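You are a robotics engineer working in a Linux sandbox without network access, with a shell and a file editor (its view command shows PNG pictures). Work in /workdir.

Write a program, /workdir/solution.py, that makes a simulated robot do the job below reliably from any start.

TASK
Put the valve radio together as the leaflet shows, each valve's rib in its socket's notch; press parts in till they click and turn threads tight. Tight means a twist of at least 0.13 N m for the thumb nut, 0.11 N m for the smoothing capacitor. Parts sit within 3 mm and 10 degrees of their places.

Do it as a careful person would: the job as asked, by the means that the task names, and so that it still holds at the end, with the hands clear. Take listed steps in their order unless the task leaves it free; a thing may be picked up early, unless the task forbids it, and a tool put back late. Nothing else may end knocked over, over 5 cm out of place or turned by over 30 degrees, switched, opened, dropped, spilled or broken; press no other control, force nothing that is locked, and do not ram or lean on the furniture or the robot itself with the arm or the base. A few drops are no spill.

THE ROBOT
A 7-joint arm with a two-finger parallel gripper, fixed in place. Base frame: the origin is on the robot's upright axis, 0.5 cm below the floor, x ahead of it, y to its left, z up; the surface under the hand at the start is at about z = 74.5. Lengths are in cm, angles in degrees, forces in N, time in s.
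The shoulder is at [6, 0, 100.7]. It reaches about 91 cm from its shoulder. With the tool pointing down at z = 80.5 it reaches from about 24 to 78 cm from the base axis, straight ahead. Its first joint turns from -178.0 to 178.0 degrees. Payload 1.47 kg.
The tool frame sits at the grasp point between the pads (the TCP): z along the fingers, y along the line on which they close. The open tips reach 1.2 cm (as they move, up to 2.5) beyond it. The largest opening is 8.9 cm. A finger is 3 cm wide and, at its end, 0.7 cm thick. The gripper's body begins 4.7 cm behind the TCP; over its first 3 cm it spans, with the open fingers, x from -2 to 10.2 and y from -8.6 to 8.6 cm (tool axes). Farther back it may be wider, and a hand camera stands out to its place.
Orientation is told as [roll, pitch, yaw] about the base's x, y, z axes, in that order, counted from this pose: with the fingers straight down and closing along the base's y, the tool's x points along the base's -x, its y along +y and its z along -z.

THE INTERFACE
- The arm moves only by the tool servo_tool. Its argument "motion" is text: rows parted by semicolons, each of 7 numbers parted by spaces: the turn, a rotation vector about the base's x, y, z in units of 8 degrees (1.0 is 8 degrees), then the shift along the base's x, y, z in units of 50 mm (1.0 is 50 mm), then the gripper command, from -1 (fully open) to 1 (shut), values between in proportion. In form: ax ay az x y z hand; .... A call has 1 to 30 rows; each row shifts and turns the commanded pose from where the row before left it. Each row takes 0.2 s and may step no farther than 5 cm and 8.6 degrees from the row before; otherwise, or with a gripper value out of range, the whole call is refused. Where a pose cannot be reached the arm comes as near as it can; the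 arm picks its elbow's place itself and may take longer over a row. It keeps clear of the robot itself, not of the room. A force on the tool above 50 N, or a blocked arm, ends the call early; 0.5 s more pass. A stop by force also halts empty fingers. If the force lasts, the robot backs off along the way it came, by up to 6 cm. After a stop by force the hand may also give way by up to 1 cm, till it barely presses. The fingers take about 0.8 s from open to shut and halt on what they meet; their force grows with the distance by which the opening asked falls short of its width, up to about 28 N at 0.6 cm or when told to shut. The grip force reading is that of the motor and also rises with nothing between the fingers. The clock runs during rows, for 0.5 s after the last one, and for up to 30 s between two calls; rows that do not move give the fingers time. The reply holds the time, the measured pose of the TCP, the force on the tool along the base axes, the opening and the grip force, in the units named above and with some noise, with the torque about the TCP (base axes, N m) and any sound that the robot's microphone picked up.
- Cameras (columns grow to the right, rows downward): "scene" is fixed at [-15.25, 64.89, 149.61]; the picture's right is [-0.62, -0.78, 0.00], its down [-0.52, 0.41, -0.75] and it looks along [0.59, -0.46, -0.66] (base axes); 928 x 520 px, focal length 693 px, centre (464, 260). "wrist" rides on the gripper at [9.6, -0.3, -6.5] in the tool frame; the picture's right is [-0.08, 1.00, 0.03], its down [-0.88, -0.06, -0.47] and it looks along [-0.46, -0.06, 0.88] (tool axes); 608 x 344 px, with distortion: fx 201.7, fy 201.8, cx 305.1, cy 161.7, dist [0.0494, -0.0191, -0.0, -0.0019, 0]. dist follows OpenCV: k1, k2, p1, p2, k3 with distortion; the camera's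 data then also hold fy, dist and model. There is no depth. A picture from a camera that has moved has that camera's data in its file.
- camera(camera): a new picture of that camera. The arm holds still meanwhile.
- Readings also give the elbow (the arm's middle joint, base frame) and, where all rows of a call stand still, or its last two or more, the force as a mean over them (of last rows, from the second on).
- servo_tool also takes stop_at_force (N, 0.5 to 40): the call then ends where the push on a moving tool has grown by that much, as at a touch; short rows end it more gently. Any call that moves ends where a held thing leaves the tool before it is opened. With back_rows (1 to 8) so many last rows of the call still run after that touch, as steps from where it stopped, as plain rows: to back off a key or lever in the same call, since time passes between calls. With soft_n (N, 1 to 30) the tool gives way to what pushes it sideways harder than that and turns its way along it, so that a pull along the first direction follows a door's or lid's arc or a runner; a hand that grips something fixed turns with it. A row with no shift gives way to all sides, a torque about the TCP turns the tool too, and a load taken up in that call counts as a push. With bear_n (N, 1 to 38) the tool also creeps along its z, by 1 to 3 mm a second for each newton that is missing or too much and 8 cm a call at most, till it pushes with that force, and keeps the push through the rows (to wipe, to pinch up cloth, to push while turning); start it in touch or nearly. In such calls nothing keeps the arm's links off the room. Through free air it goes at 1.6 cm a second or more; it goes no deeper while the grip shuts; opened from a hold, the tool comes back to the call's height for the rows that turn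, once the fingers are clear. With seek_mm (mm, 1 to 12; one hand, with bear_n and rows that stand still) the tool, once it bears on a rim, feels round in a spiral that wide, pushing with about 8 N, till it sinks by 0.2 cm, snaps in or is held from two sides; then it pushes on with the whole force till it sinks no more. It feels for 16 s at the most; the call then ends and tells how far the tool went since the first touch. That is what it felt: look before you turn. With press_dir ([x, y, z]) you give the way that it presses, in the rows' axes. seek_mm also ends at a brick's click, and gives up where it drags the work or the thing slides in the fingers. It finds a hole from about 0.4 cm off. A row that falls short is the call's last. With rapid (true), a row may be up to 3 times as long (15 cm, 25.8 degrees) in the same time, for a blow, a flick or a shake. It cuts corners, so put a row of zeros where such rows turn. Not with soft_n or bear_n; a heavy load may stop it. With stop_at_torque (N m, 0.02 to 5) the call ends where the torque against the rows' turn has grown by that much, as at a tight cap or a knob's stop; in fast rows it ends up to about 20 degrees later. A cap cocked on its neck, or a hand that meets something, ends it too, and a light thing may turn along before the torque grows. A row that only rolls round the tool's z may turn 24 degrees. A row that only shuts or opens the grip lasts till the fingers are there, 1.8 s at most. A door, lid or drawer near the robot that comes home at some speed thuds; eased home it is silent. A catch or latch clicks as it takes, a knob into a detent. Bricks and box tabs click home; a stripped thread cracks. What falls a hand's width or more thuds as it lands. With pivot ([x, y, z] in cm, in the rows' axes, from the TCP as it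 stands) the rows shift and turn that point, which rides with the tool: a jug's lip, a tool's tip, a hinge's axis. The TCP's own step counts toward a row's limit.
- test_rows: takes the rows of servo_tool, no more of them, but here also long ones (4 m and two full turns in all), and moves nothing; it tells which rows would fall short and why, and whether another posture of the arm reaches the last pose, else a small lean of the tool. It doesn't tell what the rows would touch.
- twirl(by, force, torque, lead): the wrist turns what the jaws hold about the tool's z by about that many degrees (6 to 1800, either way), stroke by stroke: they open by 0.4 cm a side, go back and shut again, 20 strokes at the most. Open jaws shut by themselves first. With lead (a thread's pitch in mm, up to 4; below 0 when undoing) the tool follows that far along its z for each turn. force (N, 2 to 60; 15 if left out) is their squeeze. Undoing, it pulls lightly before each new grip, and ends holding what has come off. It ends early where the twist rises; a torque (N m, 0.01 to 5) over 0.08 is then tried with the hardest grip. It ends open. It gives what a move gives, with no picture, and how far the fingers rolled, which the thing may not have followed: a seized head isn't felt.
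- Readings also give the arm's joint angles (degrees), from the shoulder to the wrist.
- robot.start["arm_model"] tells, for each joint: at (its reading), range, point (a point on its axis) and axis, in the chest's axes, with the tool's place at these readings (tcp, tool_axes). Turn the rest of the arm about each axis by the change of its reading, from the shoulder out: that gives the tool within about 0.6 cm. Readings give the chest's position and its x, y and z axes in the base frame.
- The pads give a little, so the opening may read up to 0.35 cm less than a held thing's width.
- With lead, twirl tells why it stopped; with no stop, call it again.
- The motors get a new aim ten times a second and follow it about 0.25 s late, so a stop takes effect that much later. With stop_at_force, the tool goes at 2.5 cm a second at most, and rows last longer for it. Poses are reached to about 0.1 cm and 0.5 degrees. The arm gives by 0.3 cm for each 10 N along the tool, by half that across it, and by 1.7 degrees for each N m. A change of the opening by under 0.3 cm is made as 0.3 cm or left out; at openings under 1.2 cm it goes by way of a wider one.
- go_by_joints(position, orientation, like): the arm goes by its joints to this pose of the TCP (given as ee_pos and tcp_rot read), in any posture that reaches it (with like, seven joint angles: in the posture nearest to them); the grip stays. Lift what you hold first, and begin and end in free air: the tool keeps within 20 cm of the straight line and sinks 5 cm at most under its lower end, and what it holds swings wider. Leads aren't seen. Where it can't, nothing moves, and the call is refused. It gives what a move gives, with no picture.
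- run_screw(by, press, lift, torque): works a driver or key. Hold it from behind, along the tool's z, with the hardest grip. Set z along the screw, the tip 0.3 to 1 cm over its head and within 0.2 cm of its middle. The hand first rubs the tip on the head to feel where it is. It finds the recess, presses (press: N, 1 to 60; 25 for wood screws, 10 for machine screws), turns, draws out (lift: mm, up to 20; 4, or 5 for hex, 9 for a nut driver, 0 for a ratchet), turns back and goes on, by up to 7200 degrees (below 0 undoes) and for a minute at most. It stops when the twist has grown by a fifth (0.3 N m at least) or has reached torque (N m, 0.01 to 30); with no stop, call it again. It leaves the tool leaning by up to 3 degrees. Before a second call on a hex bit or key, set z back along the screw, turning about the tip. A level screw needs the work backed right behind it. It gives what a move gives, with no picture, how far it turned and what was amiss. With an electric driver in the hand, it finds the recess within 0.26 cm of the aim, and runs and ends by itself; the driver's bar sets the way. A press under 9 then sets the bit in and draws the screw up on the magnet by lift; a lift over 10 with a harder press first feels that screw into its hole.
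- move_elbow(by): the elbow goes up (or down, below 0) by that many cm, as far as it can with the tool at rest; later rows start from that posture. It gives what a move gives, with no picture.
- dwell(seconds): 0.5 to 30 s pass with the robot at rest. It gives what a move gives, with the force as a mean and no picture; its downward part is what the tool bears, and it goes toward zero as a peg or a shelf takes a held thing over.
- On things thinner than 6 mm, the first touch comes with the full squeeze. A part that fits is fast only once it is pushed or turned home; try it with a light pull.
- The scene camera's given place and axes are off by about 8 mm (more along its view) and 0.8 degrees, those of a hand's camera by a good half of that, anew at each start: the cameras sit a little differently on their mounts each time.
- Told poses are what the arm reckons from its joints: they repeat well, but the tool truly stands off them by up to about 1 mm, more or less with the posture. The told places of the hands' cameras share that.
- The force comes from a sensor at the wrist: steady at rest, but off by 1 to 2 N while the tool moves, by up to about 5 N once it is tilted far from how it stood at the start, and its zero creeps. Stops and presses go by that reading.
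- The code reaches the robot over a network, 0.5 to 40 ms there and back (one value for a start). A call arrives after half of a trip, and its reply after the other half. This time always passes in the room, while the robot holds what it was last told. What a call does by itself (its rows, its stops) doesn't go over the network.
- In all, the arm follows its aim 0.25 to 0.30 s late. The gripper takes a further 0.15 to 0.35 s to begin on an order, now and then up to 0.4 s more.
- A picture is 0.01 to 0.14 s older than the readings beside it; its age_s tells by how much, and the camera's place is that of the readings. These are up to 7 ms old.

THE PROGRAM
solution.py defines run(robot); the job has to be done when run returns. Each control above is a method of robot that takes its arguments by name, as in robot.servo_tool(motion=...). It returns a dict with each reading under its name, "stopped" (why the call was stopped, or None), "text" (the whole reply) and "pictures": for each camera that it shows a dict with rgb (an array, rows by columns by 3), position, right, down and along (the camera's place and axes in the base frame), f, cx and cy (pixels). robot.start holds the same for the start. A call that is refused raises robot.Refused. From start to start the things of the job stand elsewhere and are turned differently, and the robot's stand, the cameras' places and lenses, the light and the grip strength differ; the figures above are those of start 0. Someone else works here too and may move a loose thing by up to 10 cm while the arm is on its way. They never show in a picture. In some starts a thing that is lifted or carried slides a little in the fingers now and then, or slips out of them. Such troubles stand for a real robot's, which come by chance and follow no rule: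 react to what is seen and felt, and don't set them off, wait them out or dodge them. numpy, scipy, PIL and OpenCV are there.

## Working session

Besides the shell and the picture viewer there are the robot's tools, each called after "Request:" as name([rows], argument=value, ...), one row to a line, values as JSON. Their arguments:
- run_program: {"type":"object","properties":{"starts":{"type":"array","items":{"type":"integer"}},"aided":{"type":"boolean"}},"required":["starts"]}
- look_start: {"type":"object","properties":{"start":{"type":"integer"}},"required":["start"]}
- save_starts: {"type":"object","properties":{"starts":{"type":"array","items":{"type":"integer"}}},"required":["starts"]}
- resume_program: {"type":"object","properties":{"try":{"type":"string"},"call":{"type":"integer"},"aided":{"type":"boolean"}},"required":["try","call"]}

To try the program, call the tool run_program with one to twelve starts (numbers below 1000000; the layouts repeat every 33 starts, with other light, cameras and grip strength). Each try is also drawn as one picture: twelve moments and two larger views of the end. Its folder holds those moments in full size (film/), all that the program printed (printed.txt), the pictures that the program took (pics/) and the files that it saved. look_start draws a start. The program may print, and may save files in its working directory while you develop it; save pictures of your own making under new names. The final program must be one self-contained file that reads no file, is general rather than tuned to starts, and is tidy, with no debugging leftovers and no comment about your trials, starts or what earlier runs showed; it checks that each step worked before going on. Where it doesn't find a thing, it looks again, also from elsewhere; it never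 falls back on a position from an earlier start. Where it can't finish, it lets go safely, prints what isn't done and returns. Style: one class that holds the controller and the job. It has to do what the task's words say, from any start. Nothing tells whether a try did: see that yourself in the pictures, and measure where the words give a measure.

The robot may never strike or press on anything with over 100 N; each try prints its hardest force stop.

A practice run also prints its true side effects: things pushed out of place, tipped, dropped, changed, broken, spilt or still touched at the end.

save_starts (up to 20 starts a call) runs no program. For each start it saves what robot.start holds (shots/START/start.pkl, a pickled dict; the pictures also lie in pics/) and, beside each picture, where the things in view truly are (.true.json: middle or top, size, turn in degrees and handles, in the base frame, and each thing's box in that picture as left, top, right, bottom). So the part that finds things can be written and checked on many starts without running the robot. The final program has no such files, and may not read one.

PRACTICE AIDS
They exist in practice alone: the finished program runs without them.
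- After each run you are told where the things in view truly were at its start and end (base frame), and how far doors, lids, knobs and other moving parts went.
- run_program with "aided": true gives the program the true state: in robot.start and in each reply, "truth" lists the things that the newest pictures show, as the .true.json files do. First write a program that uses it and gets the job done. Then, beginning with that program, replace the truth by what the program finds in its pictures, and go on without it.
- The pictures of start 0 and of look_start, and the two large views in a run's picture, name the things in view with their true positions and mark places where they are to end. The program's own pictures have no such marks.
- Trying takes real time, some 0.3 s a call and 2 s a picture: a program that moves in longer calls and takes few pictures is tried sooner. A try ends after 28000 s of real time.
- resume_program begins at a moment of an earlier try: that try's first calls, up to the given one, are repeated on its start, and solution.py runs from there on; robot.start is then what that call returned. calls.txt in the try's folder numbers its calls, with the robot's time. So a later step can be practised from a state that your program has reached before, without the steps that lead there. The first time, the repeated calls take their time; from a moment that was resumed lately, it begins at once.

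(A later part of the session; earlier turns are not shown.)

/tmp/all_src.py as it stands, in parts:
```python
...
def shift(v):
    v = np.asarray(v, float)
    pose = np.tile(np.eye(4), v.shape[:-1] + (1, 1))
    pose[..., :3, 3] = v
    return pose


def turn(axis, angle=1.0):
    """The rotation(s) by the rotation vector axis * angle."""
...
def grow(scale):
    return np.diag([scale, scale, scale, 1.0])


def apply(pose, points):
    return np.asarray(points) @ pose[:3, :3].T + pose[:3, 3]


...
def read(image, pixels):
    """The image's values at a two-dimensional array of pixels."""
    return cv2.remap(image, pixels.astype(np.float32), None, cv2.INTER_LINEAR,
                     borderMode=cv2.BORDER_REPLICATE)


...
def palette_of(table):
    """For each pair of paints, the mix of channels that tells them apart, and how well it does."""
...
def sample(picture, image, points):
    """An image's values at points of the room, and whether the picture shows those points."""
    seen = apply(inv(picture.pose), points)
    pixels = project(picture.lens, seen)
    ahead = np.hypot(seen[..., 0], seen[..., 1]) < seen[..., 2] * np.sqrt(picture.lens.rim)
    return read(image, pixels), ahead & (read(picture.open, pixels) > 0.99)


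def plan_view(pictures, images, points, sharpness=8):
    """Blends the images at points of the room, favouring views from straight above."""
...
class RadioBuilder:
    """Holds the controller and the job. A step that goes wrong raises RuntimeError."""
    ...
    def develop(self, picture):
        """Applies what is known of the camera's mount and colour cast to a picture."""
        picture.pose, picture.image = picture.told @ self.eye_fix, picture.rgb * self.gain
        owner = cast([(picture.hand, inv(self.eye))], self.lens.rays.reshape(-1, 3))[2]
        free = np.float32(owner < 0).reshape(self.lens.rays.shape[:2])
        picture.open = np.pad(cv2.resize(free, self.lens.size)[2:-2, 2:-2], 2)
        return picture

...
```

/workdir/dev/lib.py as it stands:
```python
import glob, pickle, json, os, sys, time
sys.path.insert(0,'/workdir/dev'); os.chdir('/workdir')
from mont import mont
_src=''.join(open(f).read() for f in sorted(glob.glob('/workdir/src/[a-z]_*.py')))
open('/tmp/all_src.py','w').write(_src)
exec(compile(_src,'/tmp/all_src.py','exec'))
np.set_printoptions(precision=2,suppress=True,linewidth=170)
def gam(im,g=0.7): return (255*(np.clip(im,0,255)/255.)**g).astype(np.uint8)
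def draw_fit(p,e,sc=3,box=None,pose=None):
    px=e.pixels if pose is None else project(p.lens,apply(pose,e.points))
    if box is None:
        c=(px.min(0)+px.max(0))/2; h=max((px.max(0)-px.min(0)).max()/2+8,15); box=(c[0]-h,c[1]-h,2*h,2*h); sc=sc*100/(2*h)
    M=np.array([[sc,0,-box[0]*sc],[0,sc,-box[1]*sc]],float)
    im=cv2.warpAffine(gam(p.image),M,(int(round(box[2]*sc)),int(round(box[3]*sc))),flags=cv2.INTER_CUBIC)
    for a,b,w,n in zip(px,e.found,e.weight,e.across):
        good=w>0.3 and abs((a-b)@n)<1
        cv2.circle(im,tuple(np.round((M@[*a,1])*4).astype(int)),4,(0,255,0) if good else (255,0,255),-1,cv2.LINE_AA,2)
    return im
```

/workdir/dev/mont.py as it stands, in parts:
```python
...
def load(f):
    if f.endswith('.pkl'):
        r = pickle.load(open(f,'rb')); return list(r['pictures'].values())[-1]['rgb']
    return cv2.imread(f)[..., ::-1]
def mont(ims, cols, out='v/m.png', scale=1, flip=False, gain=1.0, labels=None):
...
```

```bash
cd /workdir && grep -h -E "leaflet|calibrate" runs/009_start*/log.txt | cut -c1-110 | awk 'NR%3!=1' ; cat >> dev/lib.py <<'EOF'
def load_run(d, names=("high","fronts","close","low"), state="state"):
    b=RadioBuilder.__new__(RadioBuilder); b.__dict__.update(pickle.load(open(d+'/%s.pkl'%state,'rb')))
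    b.palette=palette_of(b.palette.colours[0])
    P={}
    for n in names:
        P[n]=pickle.load(open(d+'/'+n+'.pkl','rb'))
        for p in P[n]: p.lens=b.lens; b.develop(p)
    return b,P
def survey_dirs():
    out={}
    for d in sorted(glob.glob('runs/*_start*')):
        if os.path.exists(d+'/low.pkl') and os.path.exists(d+'/state.pkl'): out[int(d.split('start')[1])]=d
    return dict(sorted(out.items()))
EOF
cat > /tmp/a.py <<'EOF'
exec(open('/workdir/dev/lib.py').read())
ims=[];L=[]
for s,d in survey_dirs().items():
    b,P=load_run(d)
    u,v=np.meshgrid(np.arange(-25,25,0.125),np.arange(34,-1,-0.125))
    pts=apply(b.things[1].pose,np.stack([u,v,0*u],-1))
    ims.append(gam(sample(P['fronts'][1],P['fronts'][1].image,pts)[0],1.0));L.append(s)
mont(ims,4,labels=L)
EOF
rm -f v/m.png; python3 /tmp/a.py
```

```text
[33 36/39] calibrate 0.82 [ 0.01 -0.   -0.37  0.01  0.   -0.25 -0.13  0.4  -0.02  0.23  0.15] [0.03 0.03 0.13 
[33 36/39] leaflet 1.69 [ 1.95 25.65  0.    1.  ]
[35 43/37] calibrate 0.89 [-0.06  0.05  0.19  0.04 -0.   -0.16 -0.2  -0.09 -0.35 -0.12 -0.06] [0.03 0.03 0.17 
[35 43/38] leaflet 1.15 [ 3.91 26.03  0.    1.  ]
[33 40/43] calibrate 0.91 [-0.19 -0.2   0.29 -0.38  0.    0.38 -0.05 -0.3  -0.18  0.62  0.04] [0.04 0.04 0.2  
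[33 40/43] leaflet 1.36 [ 8.97 22.98  0.    1.  ]
[33 33/33] calibrate 0.88 [-0.02  0.05 -1.14  0.08  0.    0.08  0.    1.22  0.07  0.26 -0.35] [0.03 0.03 0.16 
[33 33/34] leaflet 1.28 [ 5.96 29.83  0.    1.  ]
[35 42/47] calibrate 0.84 [ 0.01 -0.07  0.51 -0.21  0.   -0.02 -0.25 -0.53 -0.3   0.24  0.76] [0.04 0.04 0.17 
[35 42/47] leaflet 1.21 [ 6.91 27.7   0.    1.  ]
[35 38/38] calibrate 0.89 [-0.51 -0.19  0.29 -0.19 -0.02  0.14  0.2   0.53 -0.36 -0.72  0.23] [0.03 0.03 0.17 
[35 38/39] leaflet 1.24 [ 8.86 22.56  0.    1.  ]
[35 43/45] calibrate 0.84 [ 0.01  0.   -0.25  0.07  0.    0.37  0.18  0.29 -0.17  0.4   0.37] [0.04 0.04 0.19 
[35 43/45] leaflet 1.36 [-7.   19.62  0.    1.  ]
[35 44/47] calibrate 0.89 [-0.03 -0.08 -0.2  -0.09 -0.   -0.22 -0.12  0.25 -0.07  0.04 -0.22] [0.04 0.03 0.16 
[35 44/47] leaflet 1.39 [-2.   24.83  0.    1.  ]
[33 39/36] calibrate 0.86 [-0.07  0.04 -1.21  0.27 -0.    0.07  0.13  1.37 -0.45 -0.01 -0.76] [0.04 0.03 0.19 
[33 39/36] leaflet 1.42 [ 5.82 19.85  0.    1.  ]
[33 35/41] calibrate 0.89 [ 0.06  0.08 -0.29  0.07  0.   -0.01 -0.31  0.08 -0.14  0.44  0.19] [0.03 0.03 0.14 
[33 35/41] leaflet 1.2 [ 5.91 28.64  0.    1.  ]
[34 40/42] calibrate 0.89 [-0.05  0.04 -0.21  0.12  0.   -0.08 -0.1   0.14 -0.14  0.11 -0.49] [0.04 0.04 0.17 
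[34 40/43] leaflet 1.37 [-0.99 25.7   0.    1.  ]
[37 47/50] calibrate 0.84 [-0.09  0.06 -0.23  0.01 -0.   -0.15 -0.46  0.27  0.26  0.34  0.27] [0.03 0.03 0.15 
[37 47/51] leaflet 1.32 [ 1.96 26.78  0.    1.  ]
```

View /workdir/v/m.png

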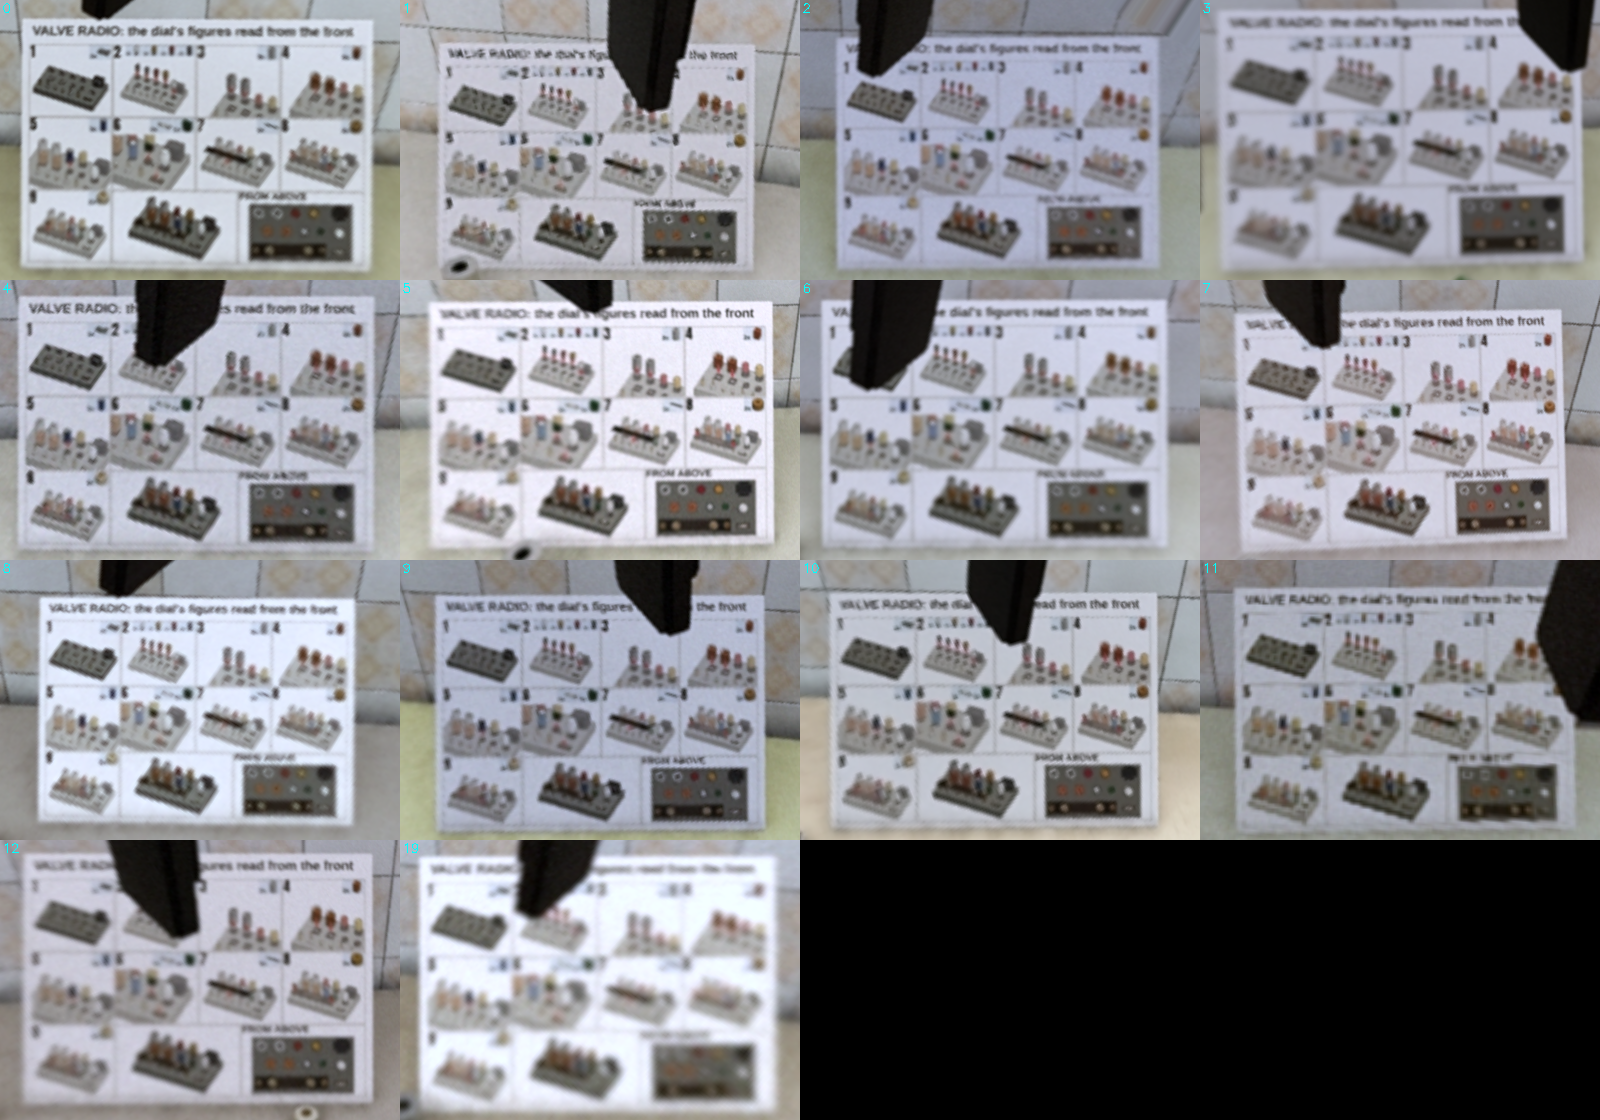

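```bash
cd /workdir && cat > /tmp/a.py <<'EOF'
exec(open('/workdir/dev/lib.py').read())
ims=[];L=[]
for s,d in list(survey_dirs().items())[int(sys.argv[1]):int(sys.argv[2])]:
    b,P=load_run(d)
    u,v=np.meshgrid(np.arange(-62,62,0.15),np.arange(42,-26,-0.15))
    pts=apply(b.chassis.pose,np.stack([u,v,0*u+1.5],-1))
    ims.append(gam(plan_view(P['low'],[p.image for p in P['low']],pts,30)[0],1.0));L.append(s)
mont(ims,2,labels=L)
EOF
rm -f v/m.png; python3 /tmp/a.py 0 6
```

```text
(no output)
```

View /workdir/v/m.png

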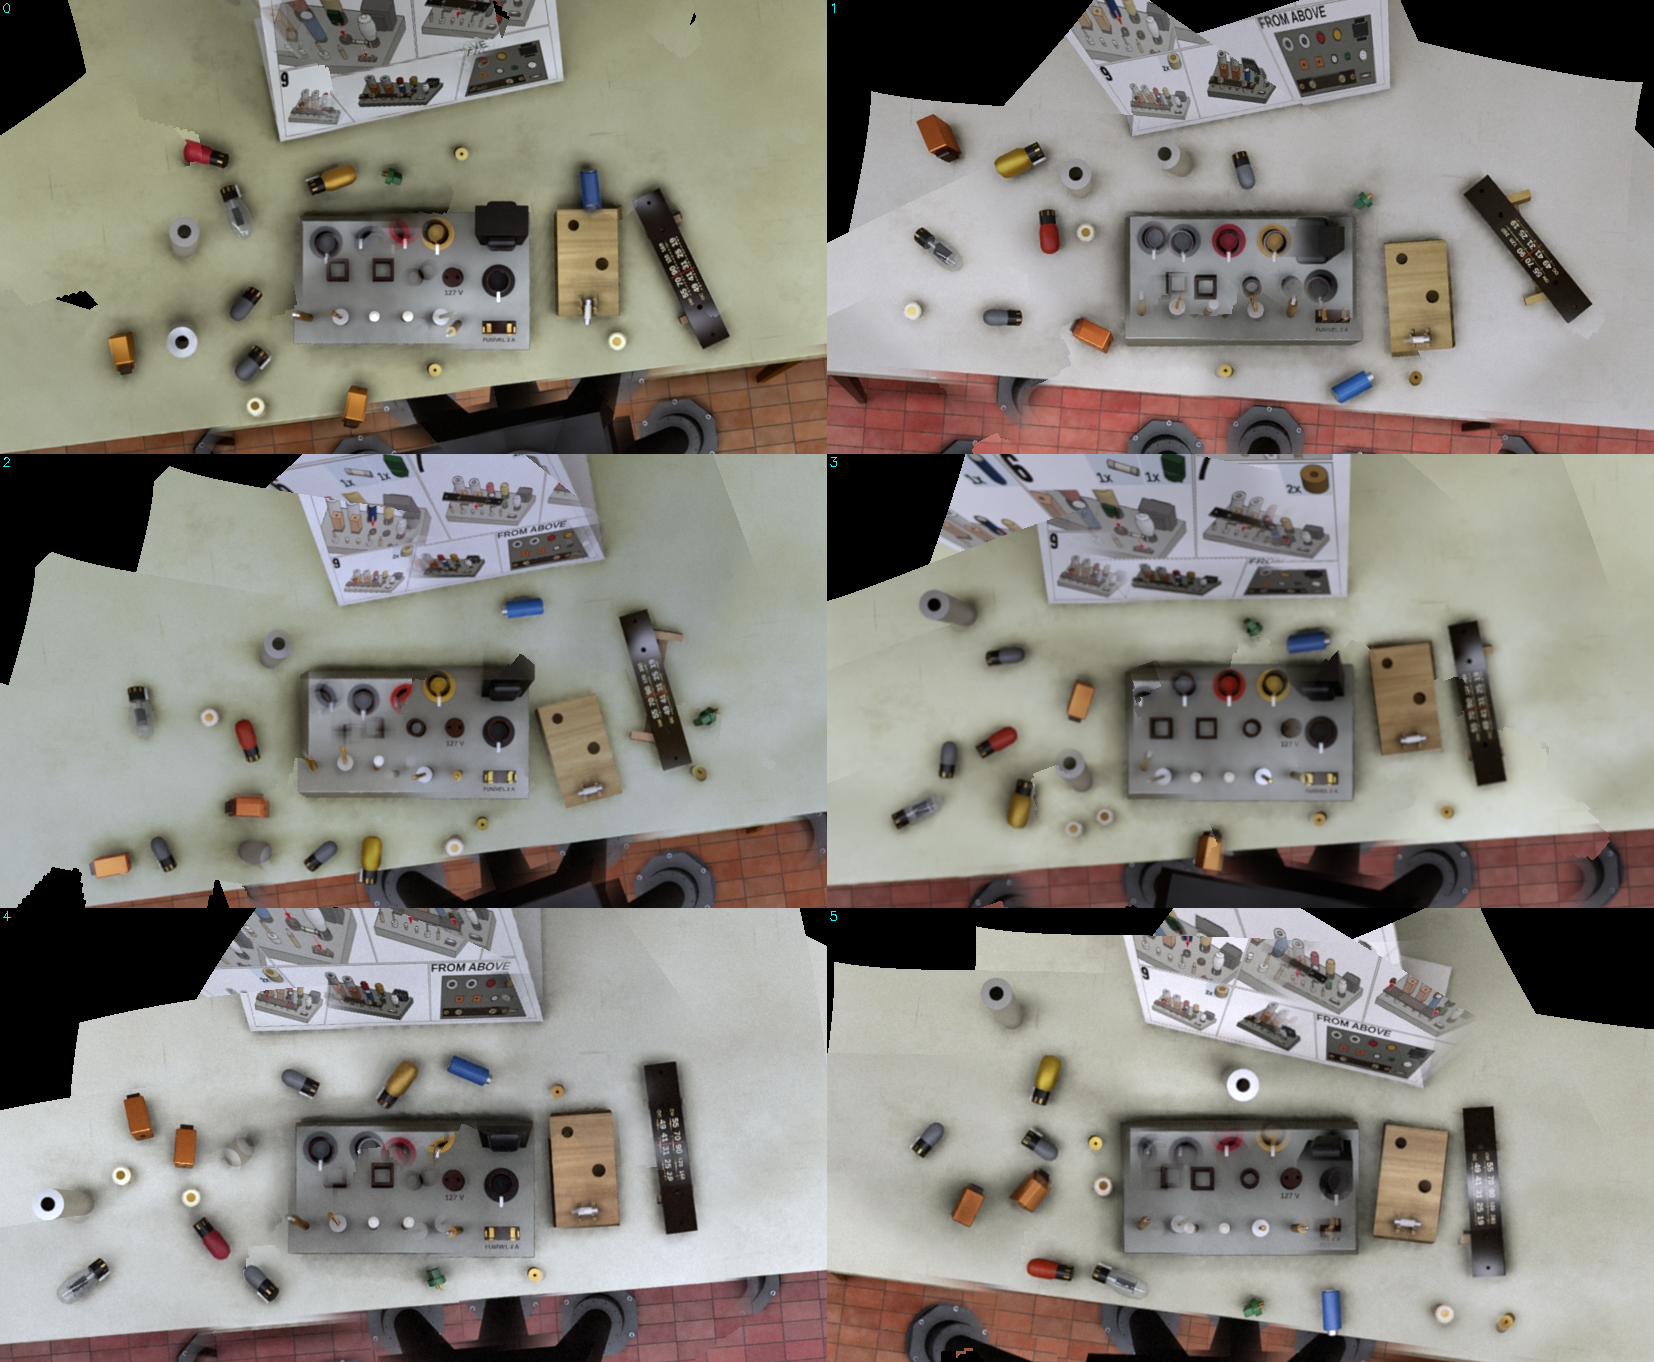

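```bash
cd /workdir && rm -f v/m.png; sed -i 's/np.arange(42,-26,-0.15)/np.arange(34,-24,-0.15)/' /tmp/a.py; python3 /tmp/a.py 6 14; cp /tmp/a.py dev/plans.py
```

```text
(no output)
```

View /workdir/v/m.png

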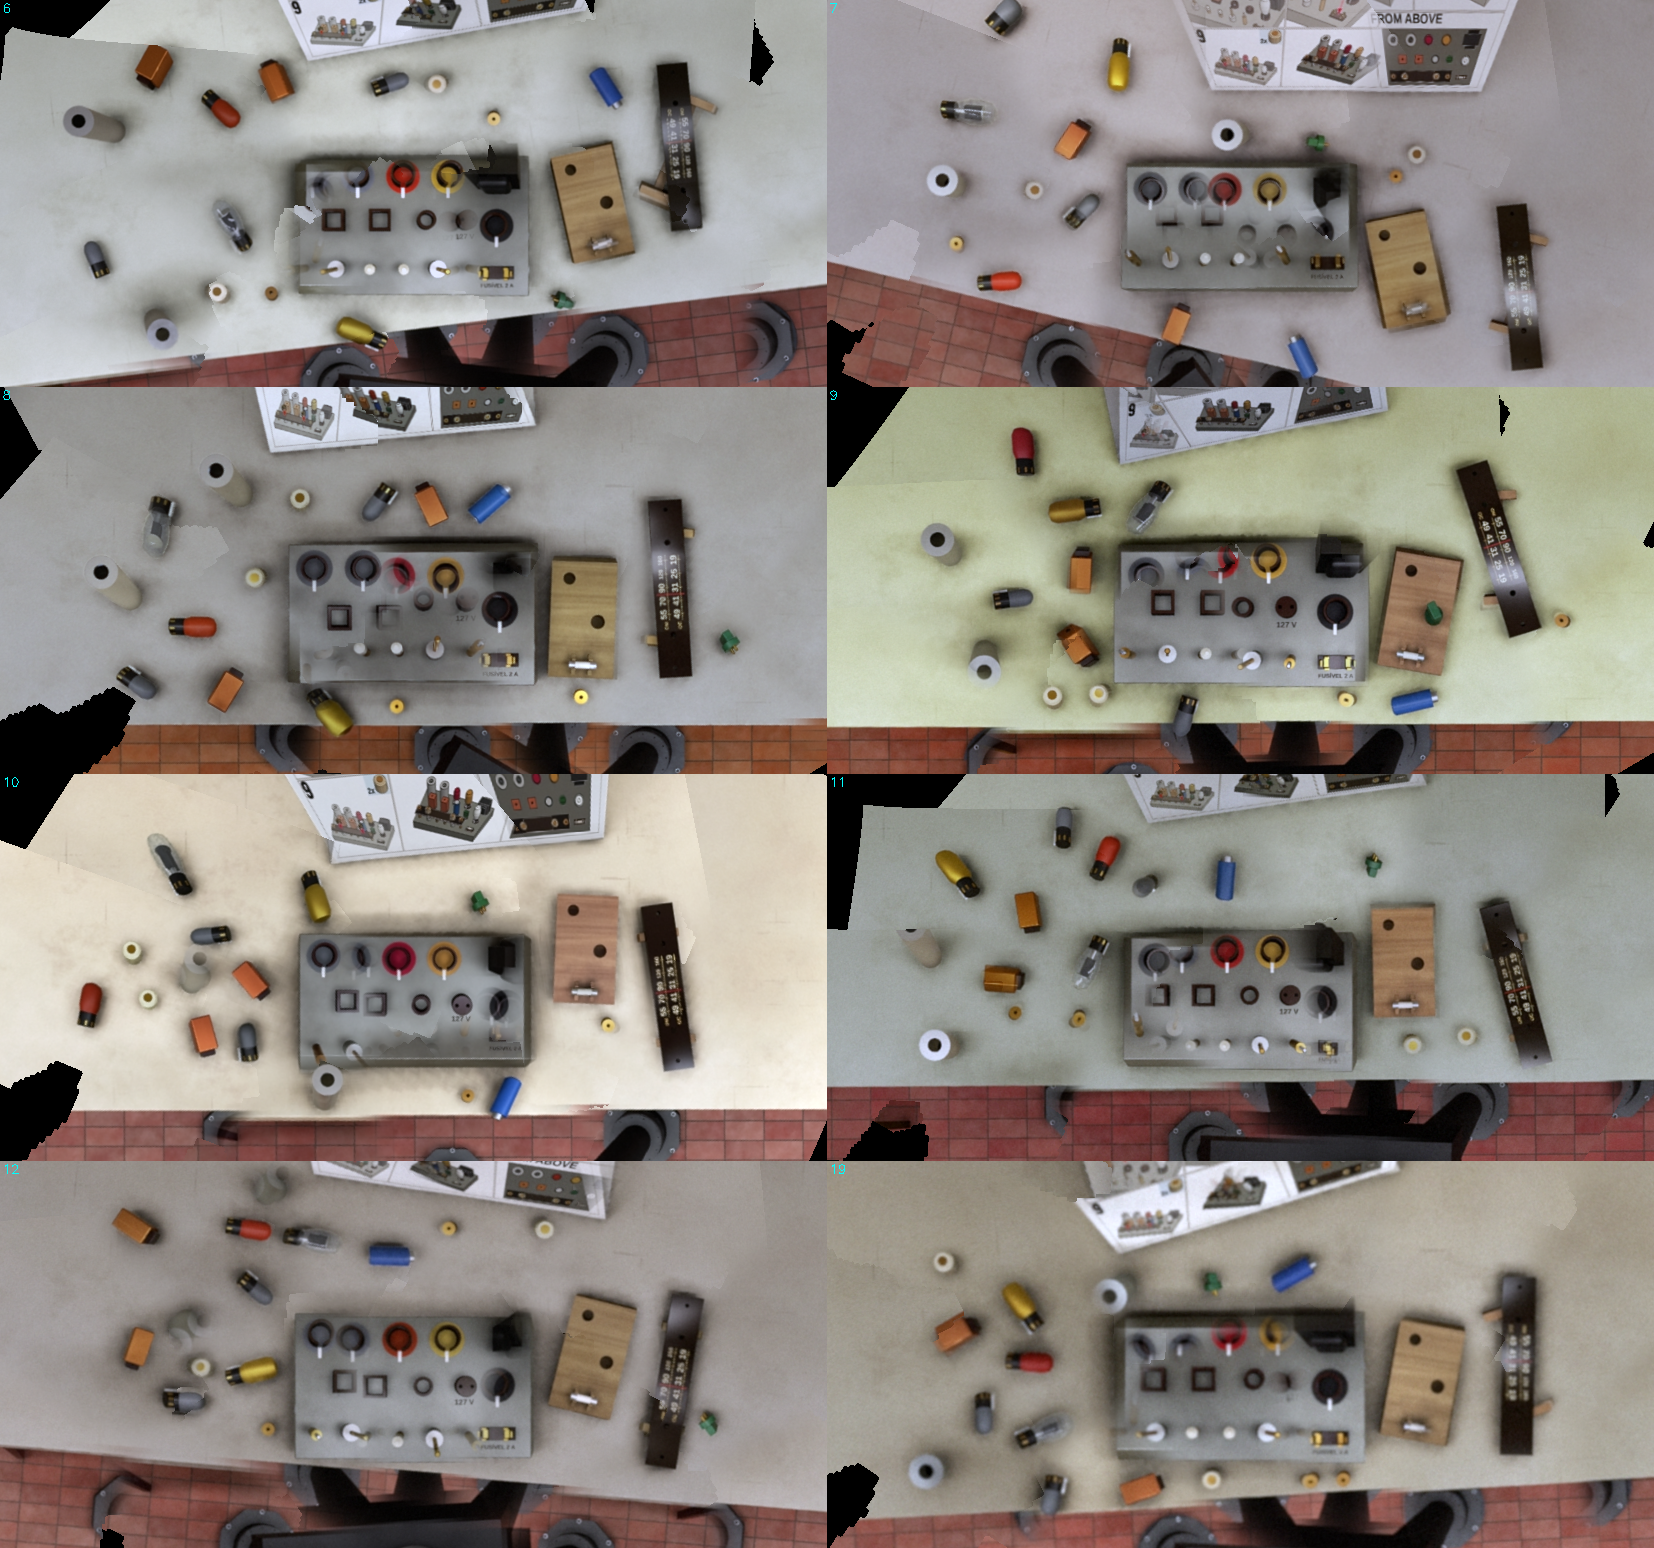

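```bash
cd /workdir && cat dev/fit23.py | head -30; ls runs/007_start23 | tr '\n' ' '; cat > /tmp/a.py <<'EOF'
exec(open('/workdir/dev/lib.py').read())
ims=[];L=[]
D=survey_dirs()
for s,blk,dial in ((1,(53.7,-23.3,-82),(62,-39.1,43)),(4,(46.3,-16,-91),(48.4,-29.3,-178)),(10,(39.7,-54.1,-130),(27.6,-60.3,-30))):
    b,P=load_run(D[s]); print(s,b.scale,b.table)
    for (x,y,a),z in (((blk[0],blk[1],blk[2]+90),1.5),(dial,1.8)):
        pose=shift([x,y,b.table])@turn(Z,a)@grow(b.scale)
        u,v=np.meshgrid(np.arange(-14,14,0.04),np.arange(6,-6,-0.04))
        pts=apply(pose,np.stack([u,v,0*u+z],-1))
        im=gam(plan_view(P['low'],[p.image for p in P['low']],pts,30)[0],0.8).copy()
        for gx in range(-14,15):
            for gy in range(-6,7): cv2.circle(im,(int((gx+14)*25),int((6-gy)*25)),1+(gx%5==0 and gy%5==0),(0,255,255),-1)
        ims.append(im);L.append(s)
mont(ims,2,labels=L)
EOF
rm -f v/m.png; python3 /tmp/a.py
```

```text
from lib import *
import lib
d='runs/007_start23'; C=pickle.load(open(d+'/calib.pkl','rb')); P={}
for k,(p,R) in C.items():
    r=pickle.load(open(f'{d}/{k}.pkl','rb')); w=r['pictures']['wrist']
    T=shift(p); T[:3,:3]=R.T; told=shift(w['position']); told[:3,:3]=np.c_[w['right'],w['down'],w['along']]
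    tool=shift(r['pose'][0]); tool[:3,:3]=r['pose'][1]
    P[k]=Record(name=k,lens=lens_of(w),image=w['rgb'].astype(np.float32)*np.float32([1,1.03,1.12]),pose=T,told=told,tool=tool)
pal=palette_of((200,195,195))
fing=solid(sum([brick('finger',3.6,1.4,-5,1.6,(0,s*4.8))+brick('finger',3.6,4,-8,-1.5,(0,s*6.1)) for s in(-1,1)],[]))
oth=lambda ps:[[(fing,inv(p.pose)@p.tool)] for p in ps]
if __name__=='__main__':
    ps=[p for k,p in P.items() if k.startswith('ch')]
    T0=shift([41,30.6,73.6])@turn(Z,-59.4)
    place=lambda x,p: inv(p.told@shift(x[5:8])@turn(x[8:11]))@shift(x[:3])@T0@turn(Z,x[3])@grow(.94+x[4])
    t=time.time(); f=fit_edges(ps,MODELS['chassis'],place,oth(ps),[1,1,1,2,.03,.5,.5,.5,1,1,1],pal,(8,5,3,2)); print(time.time()-t)
    print(f.x.round(4).tolist(),f.support,f.doubt.round(4).tolist())
    mont([draw_fit(*f.views[i],1.5,(0,0,608,344)) for i in (4,11,13,23)],2,flip=True)
calib.pkl calls.txt can_0.pkl can_1.pkl can_2.pkl can_3.pkl cap_0.pkl cap_1.pkl cap_2.pkl cap_3.pkl ch0_0.pkl ch0_1.pkl ch0_2.pkl ch0_3.pkl ch1_0.pkl ch1_1.pkl ch1_2.pkl ch1_3.pkl ch2_0.pkl ch2_1.pkl ch2_2.pkl ch2_3.pkl ch3_0.pkl ch3_1.pkl ch3_2.pkl ch3_3.pkl ch4_0.pkl ch4_1.pkl ch4_2.pkl ch4_3.pkl ch5_0.pkl ch5_1.pkl ch5_2.pkl ch5_3.pkl clear_0.pkl clear_1.pkl clear_2.pkl clear_3.pkl dial_0.pkl dial_1.pkl film film.png fuse_0.pkl fuse_1.pkl fuse_2.pkl fuse_3.pkl gold_0.pkl gold_1.pkl gold_2.pkl gold_3.pkl grey_0.pkl grey_1.pkl grey_2.pkl grey_3.pkl knob_0.pkl knob_1.pkl knob_2.pkl knob_3.pkl nut_0.pkl nut_1.pkl nut_2.pkl nut_3.pkl pics plug_0.pkl plug_1.pkl plug_2.pkl plug_3.pkl printed.txt red_0.pkl red_1.pkl red_2.pkl red_3.pkl shield_0.pkl shield_1.pkl shield_2.pkl shield_3.pkl solution.py 1 0.9570721590264252 74.57687147290879
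4 0.983563626543915 74.88386011988445
10 0.9587900504899567 74.9860828876024
```

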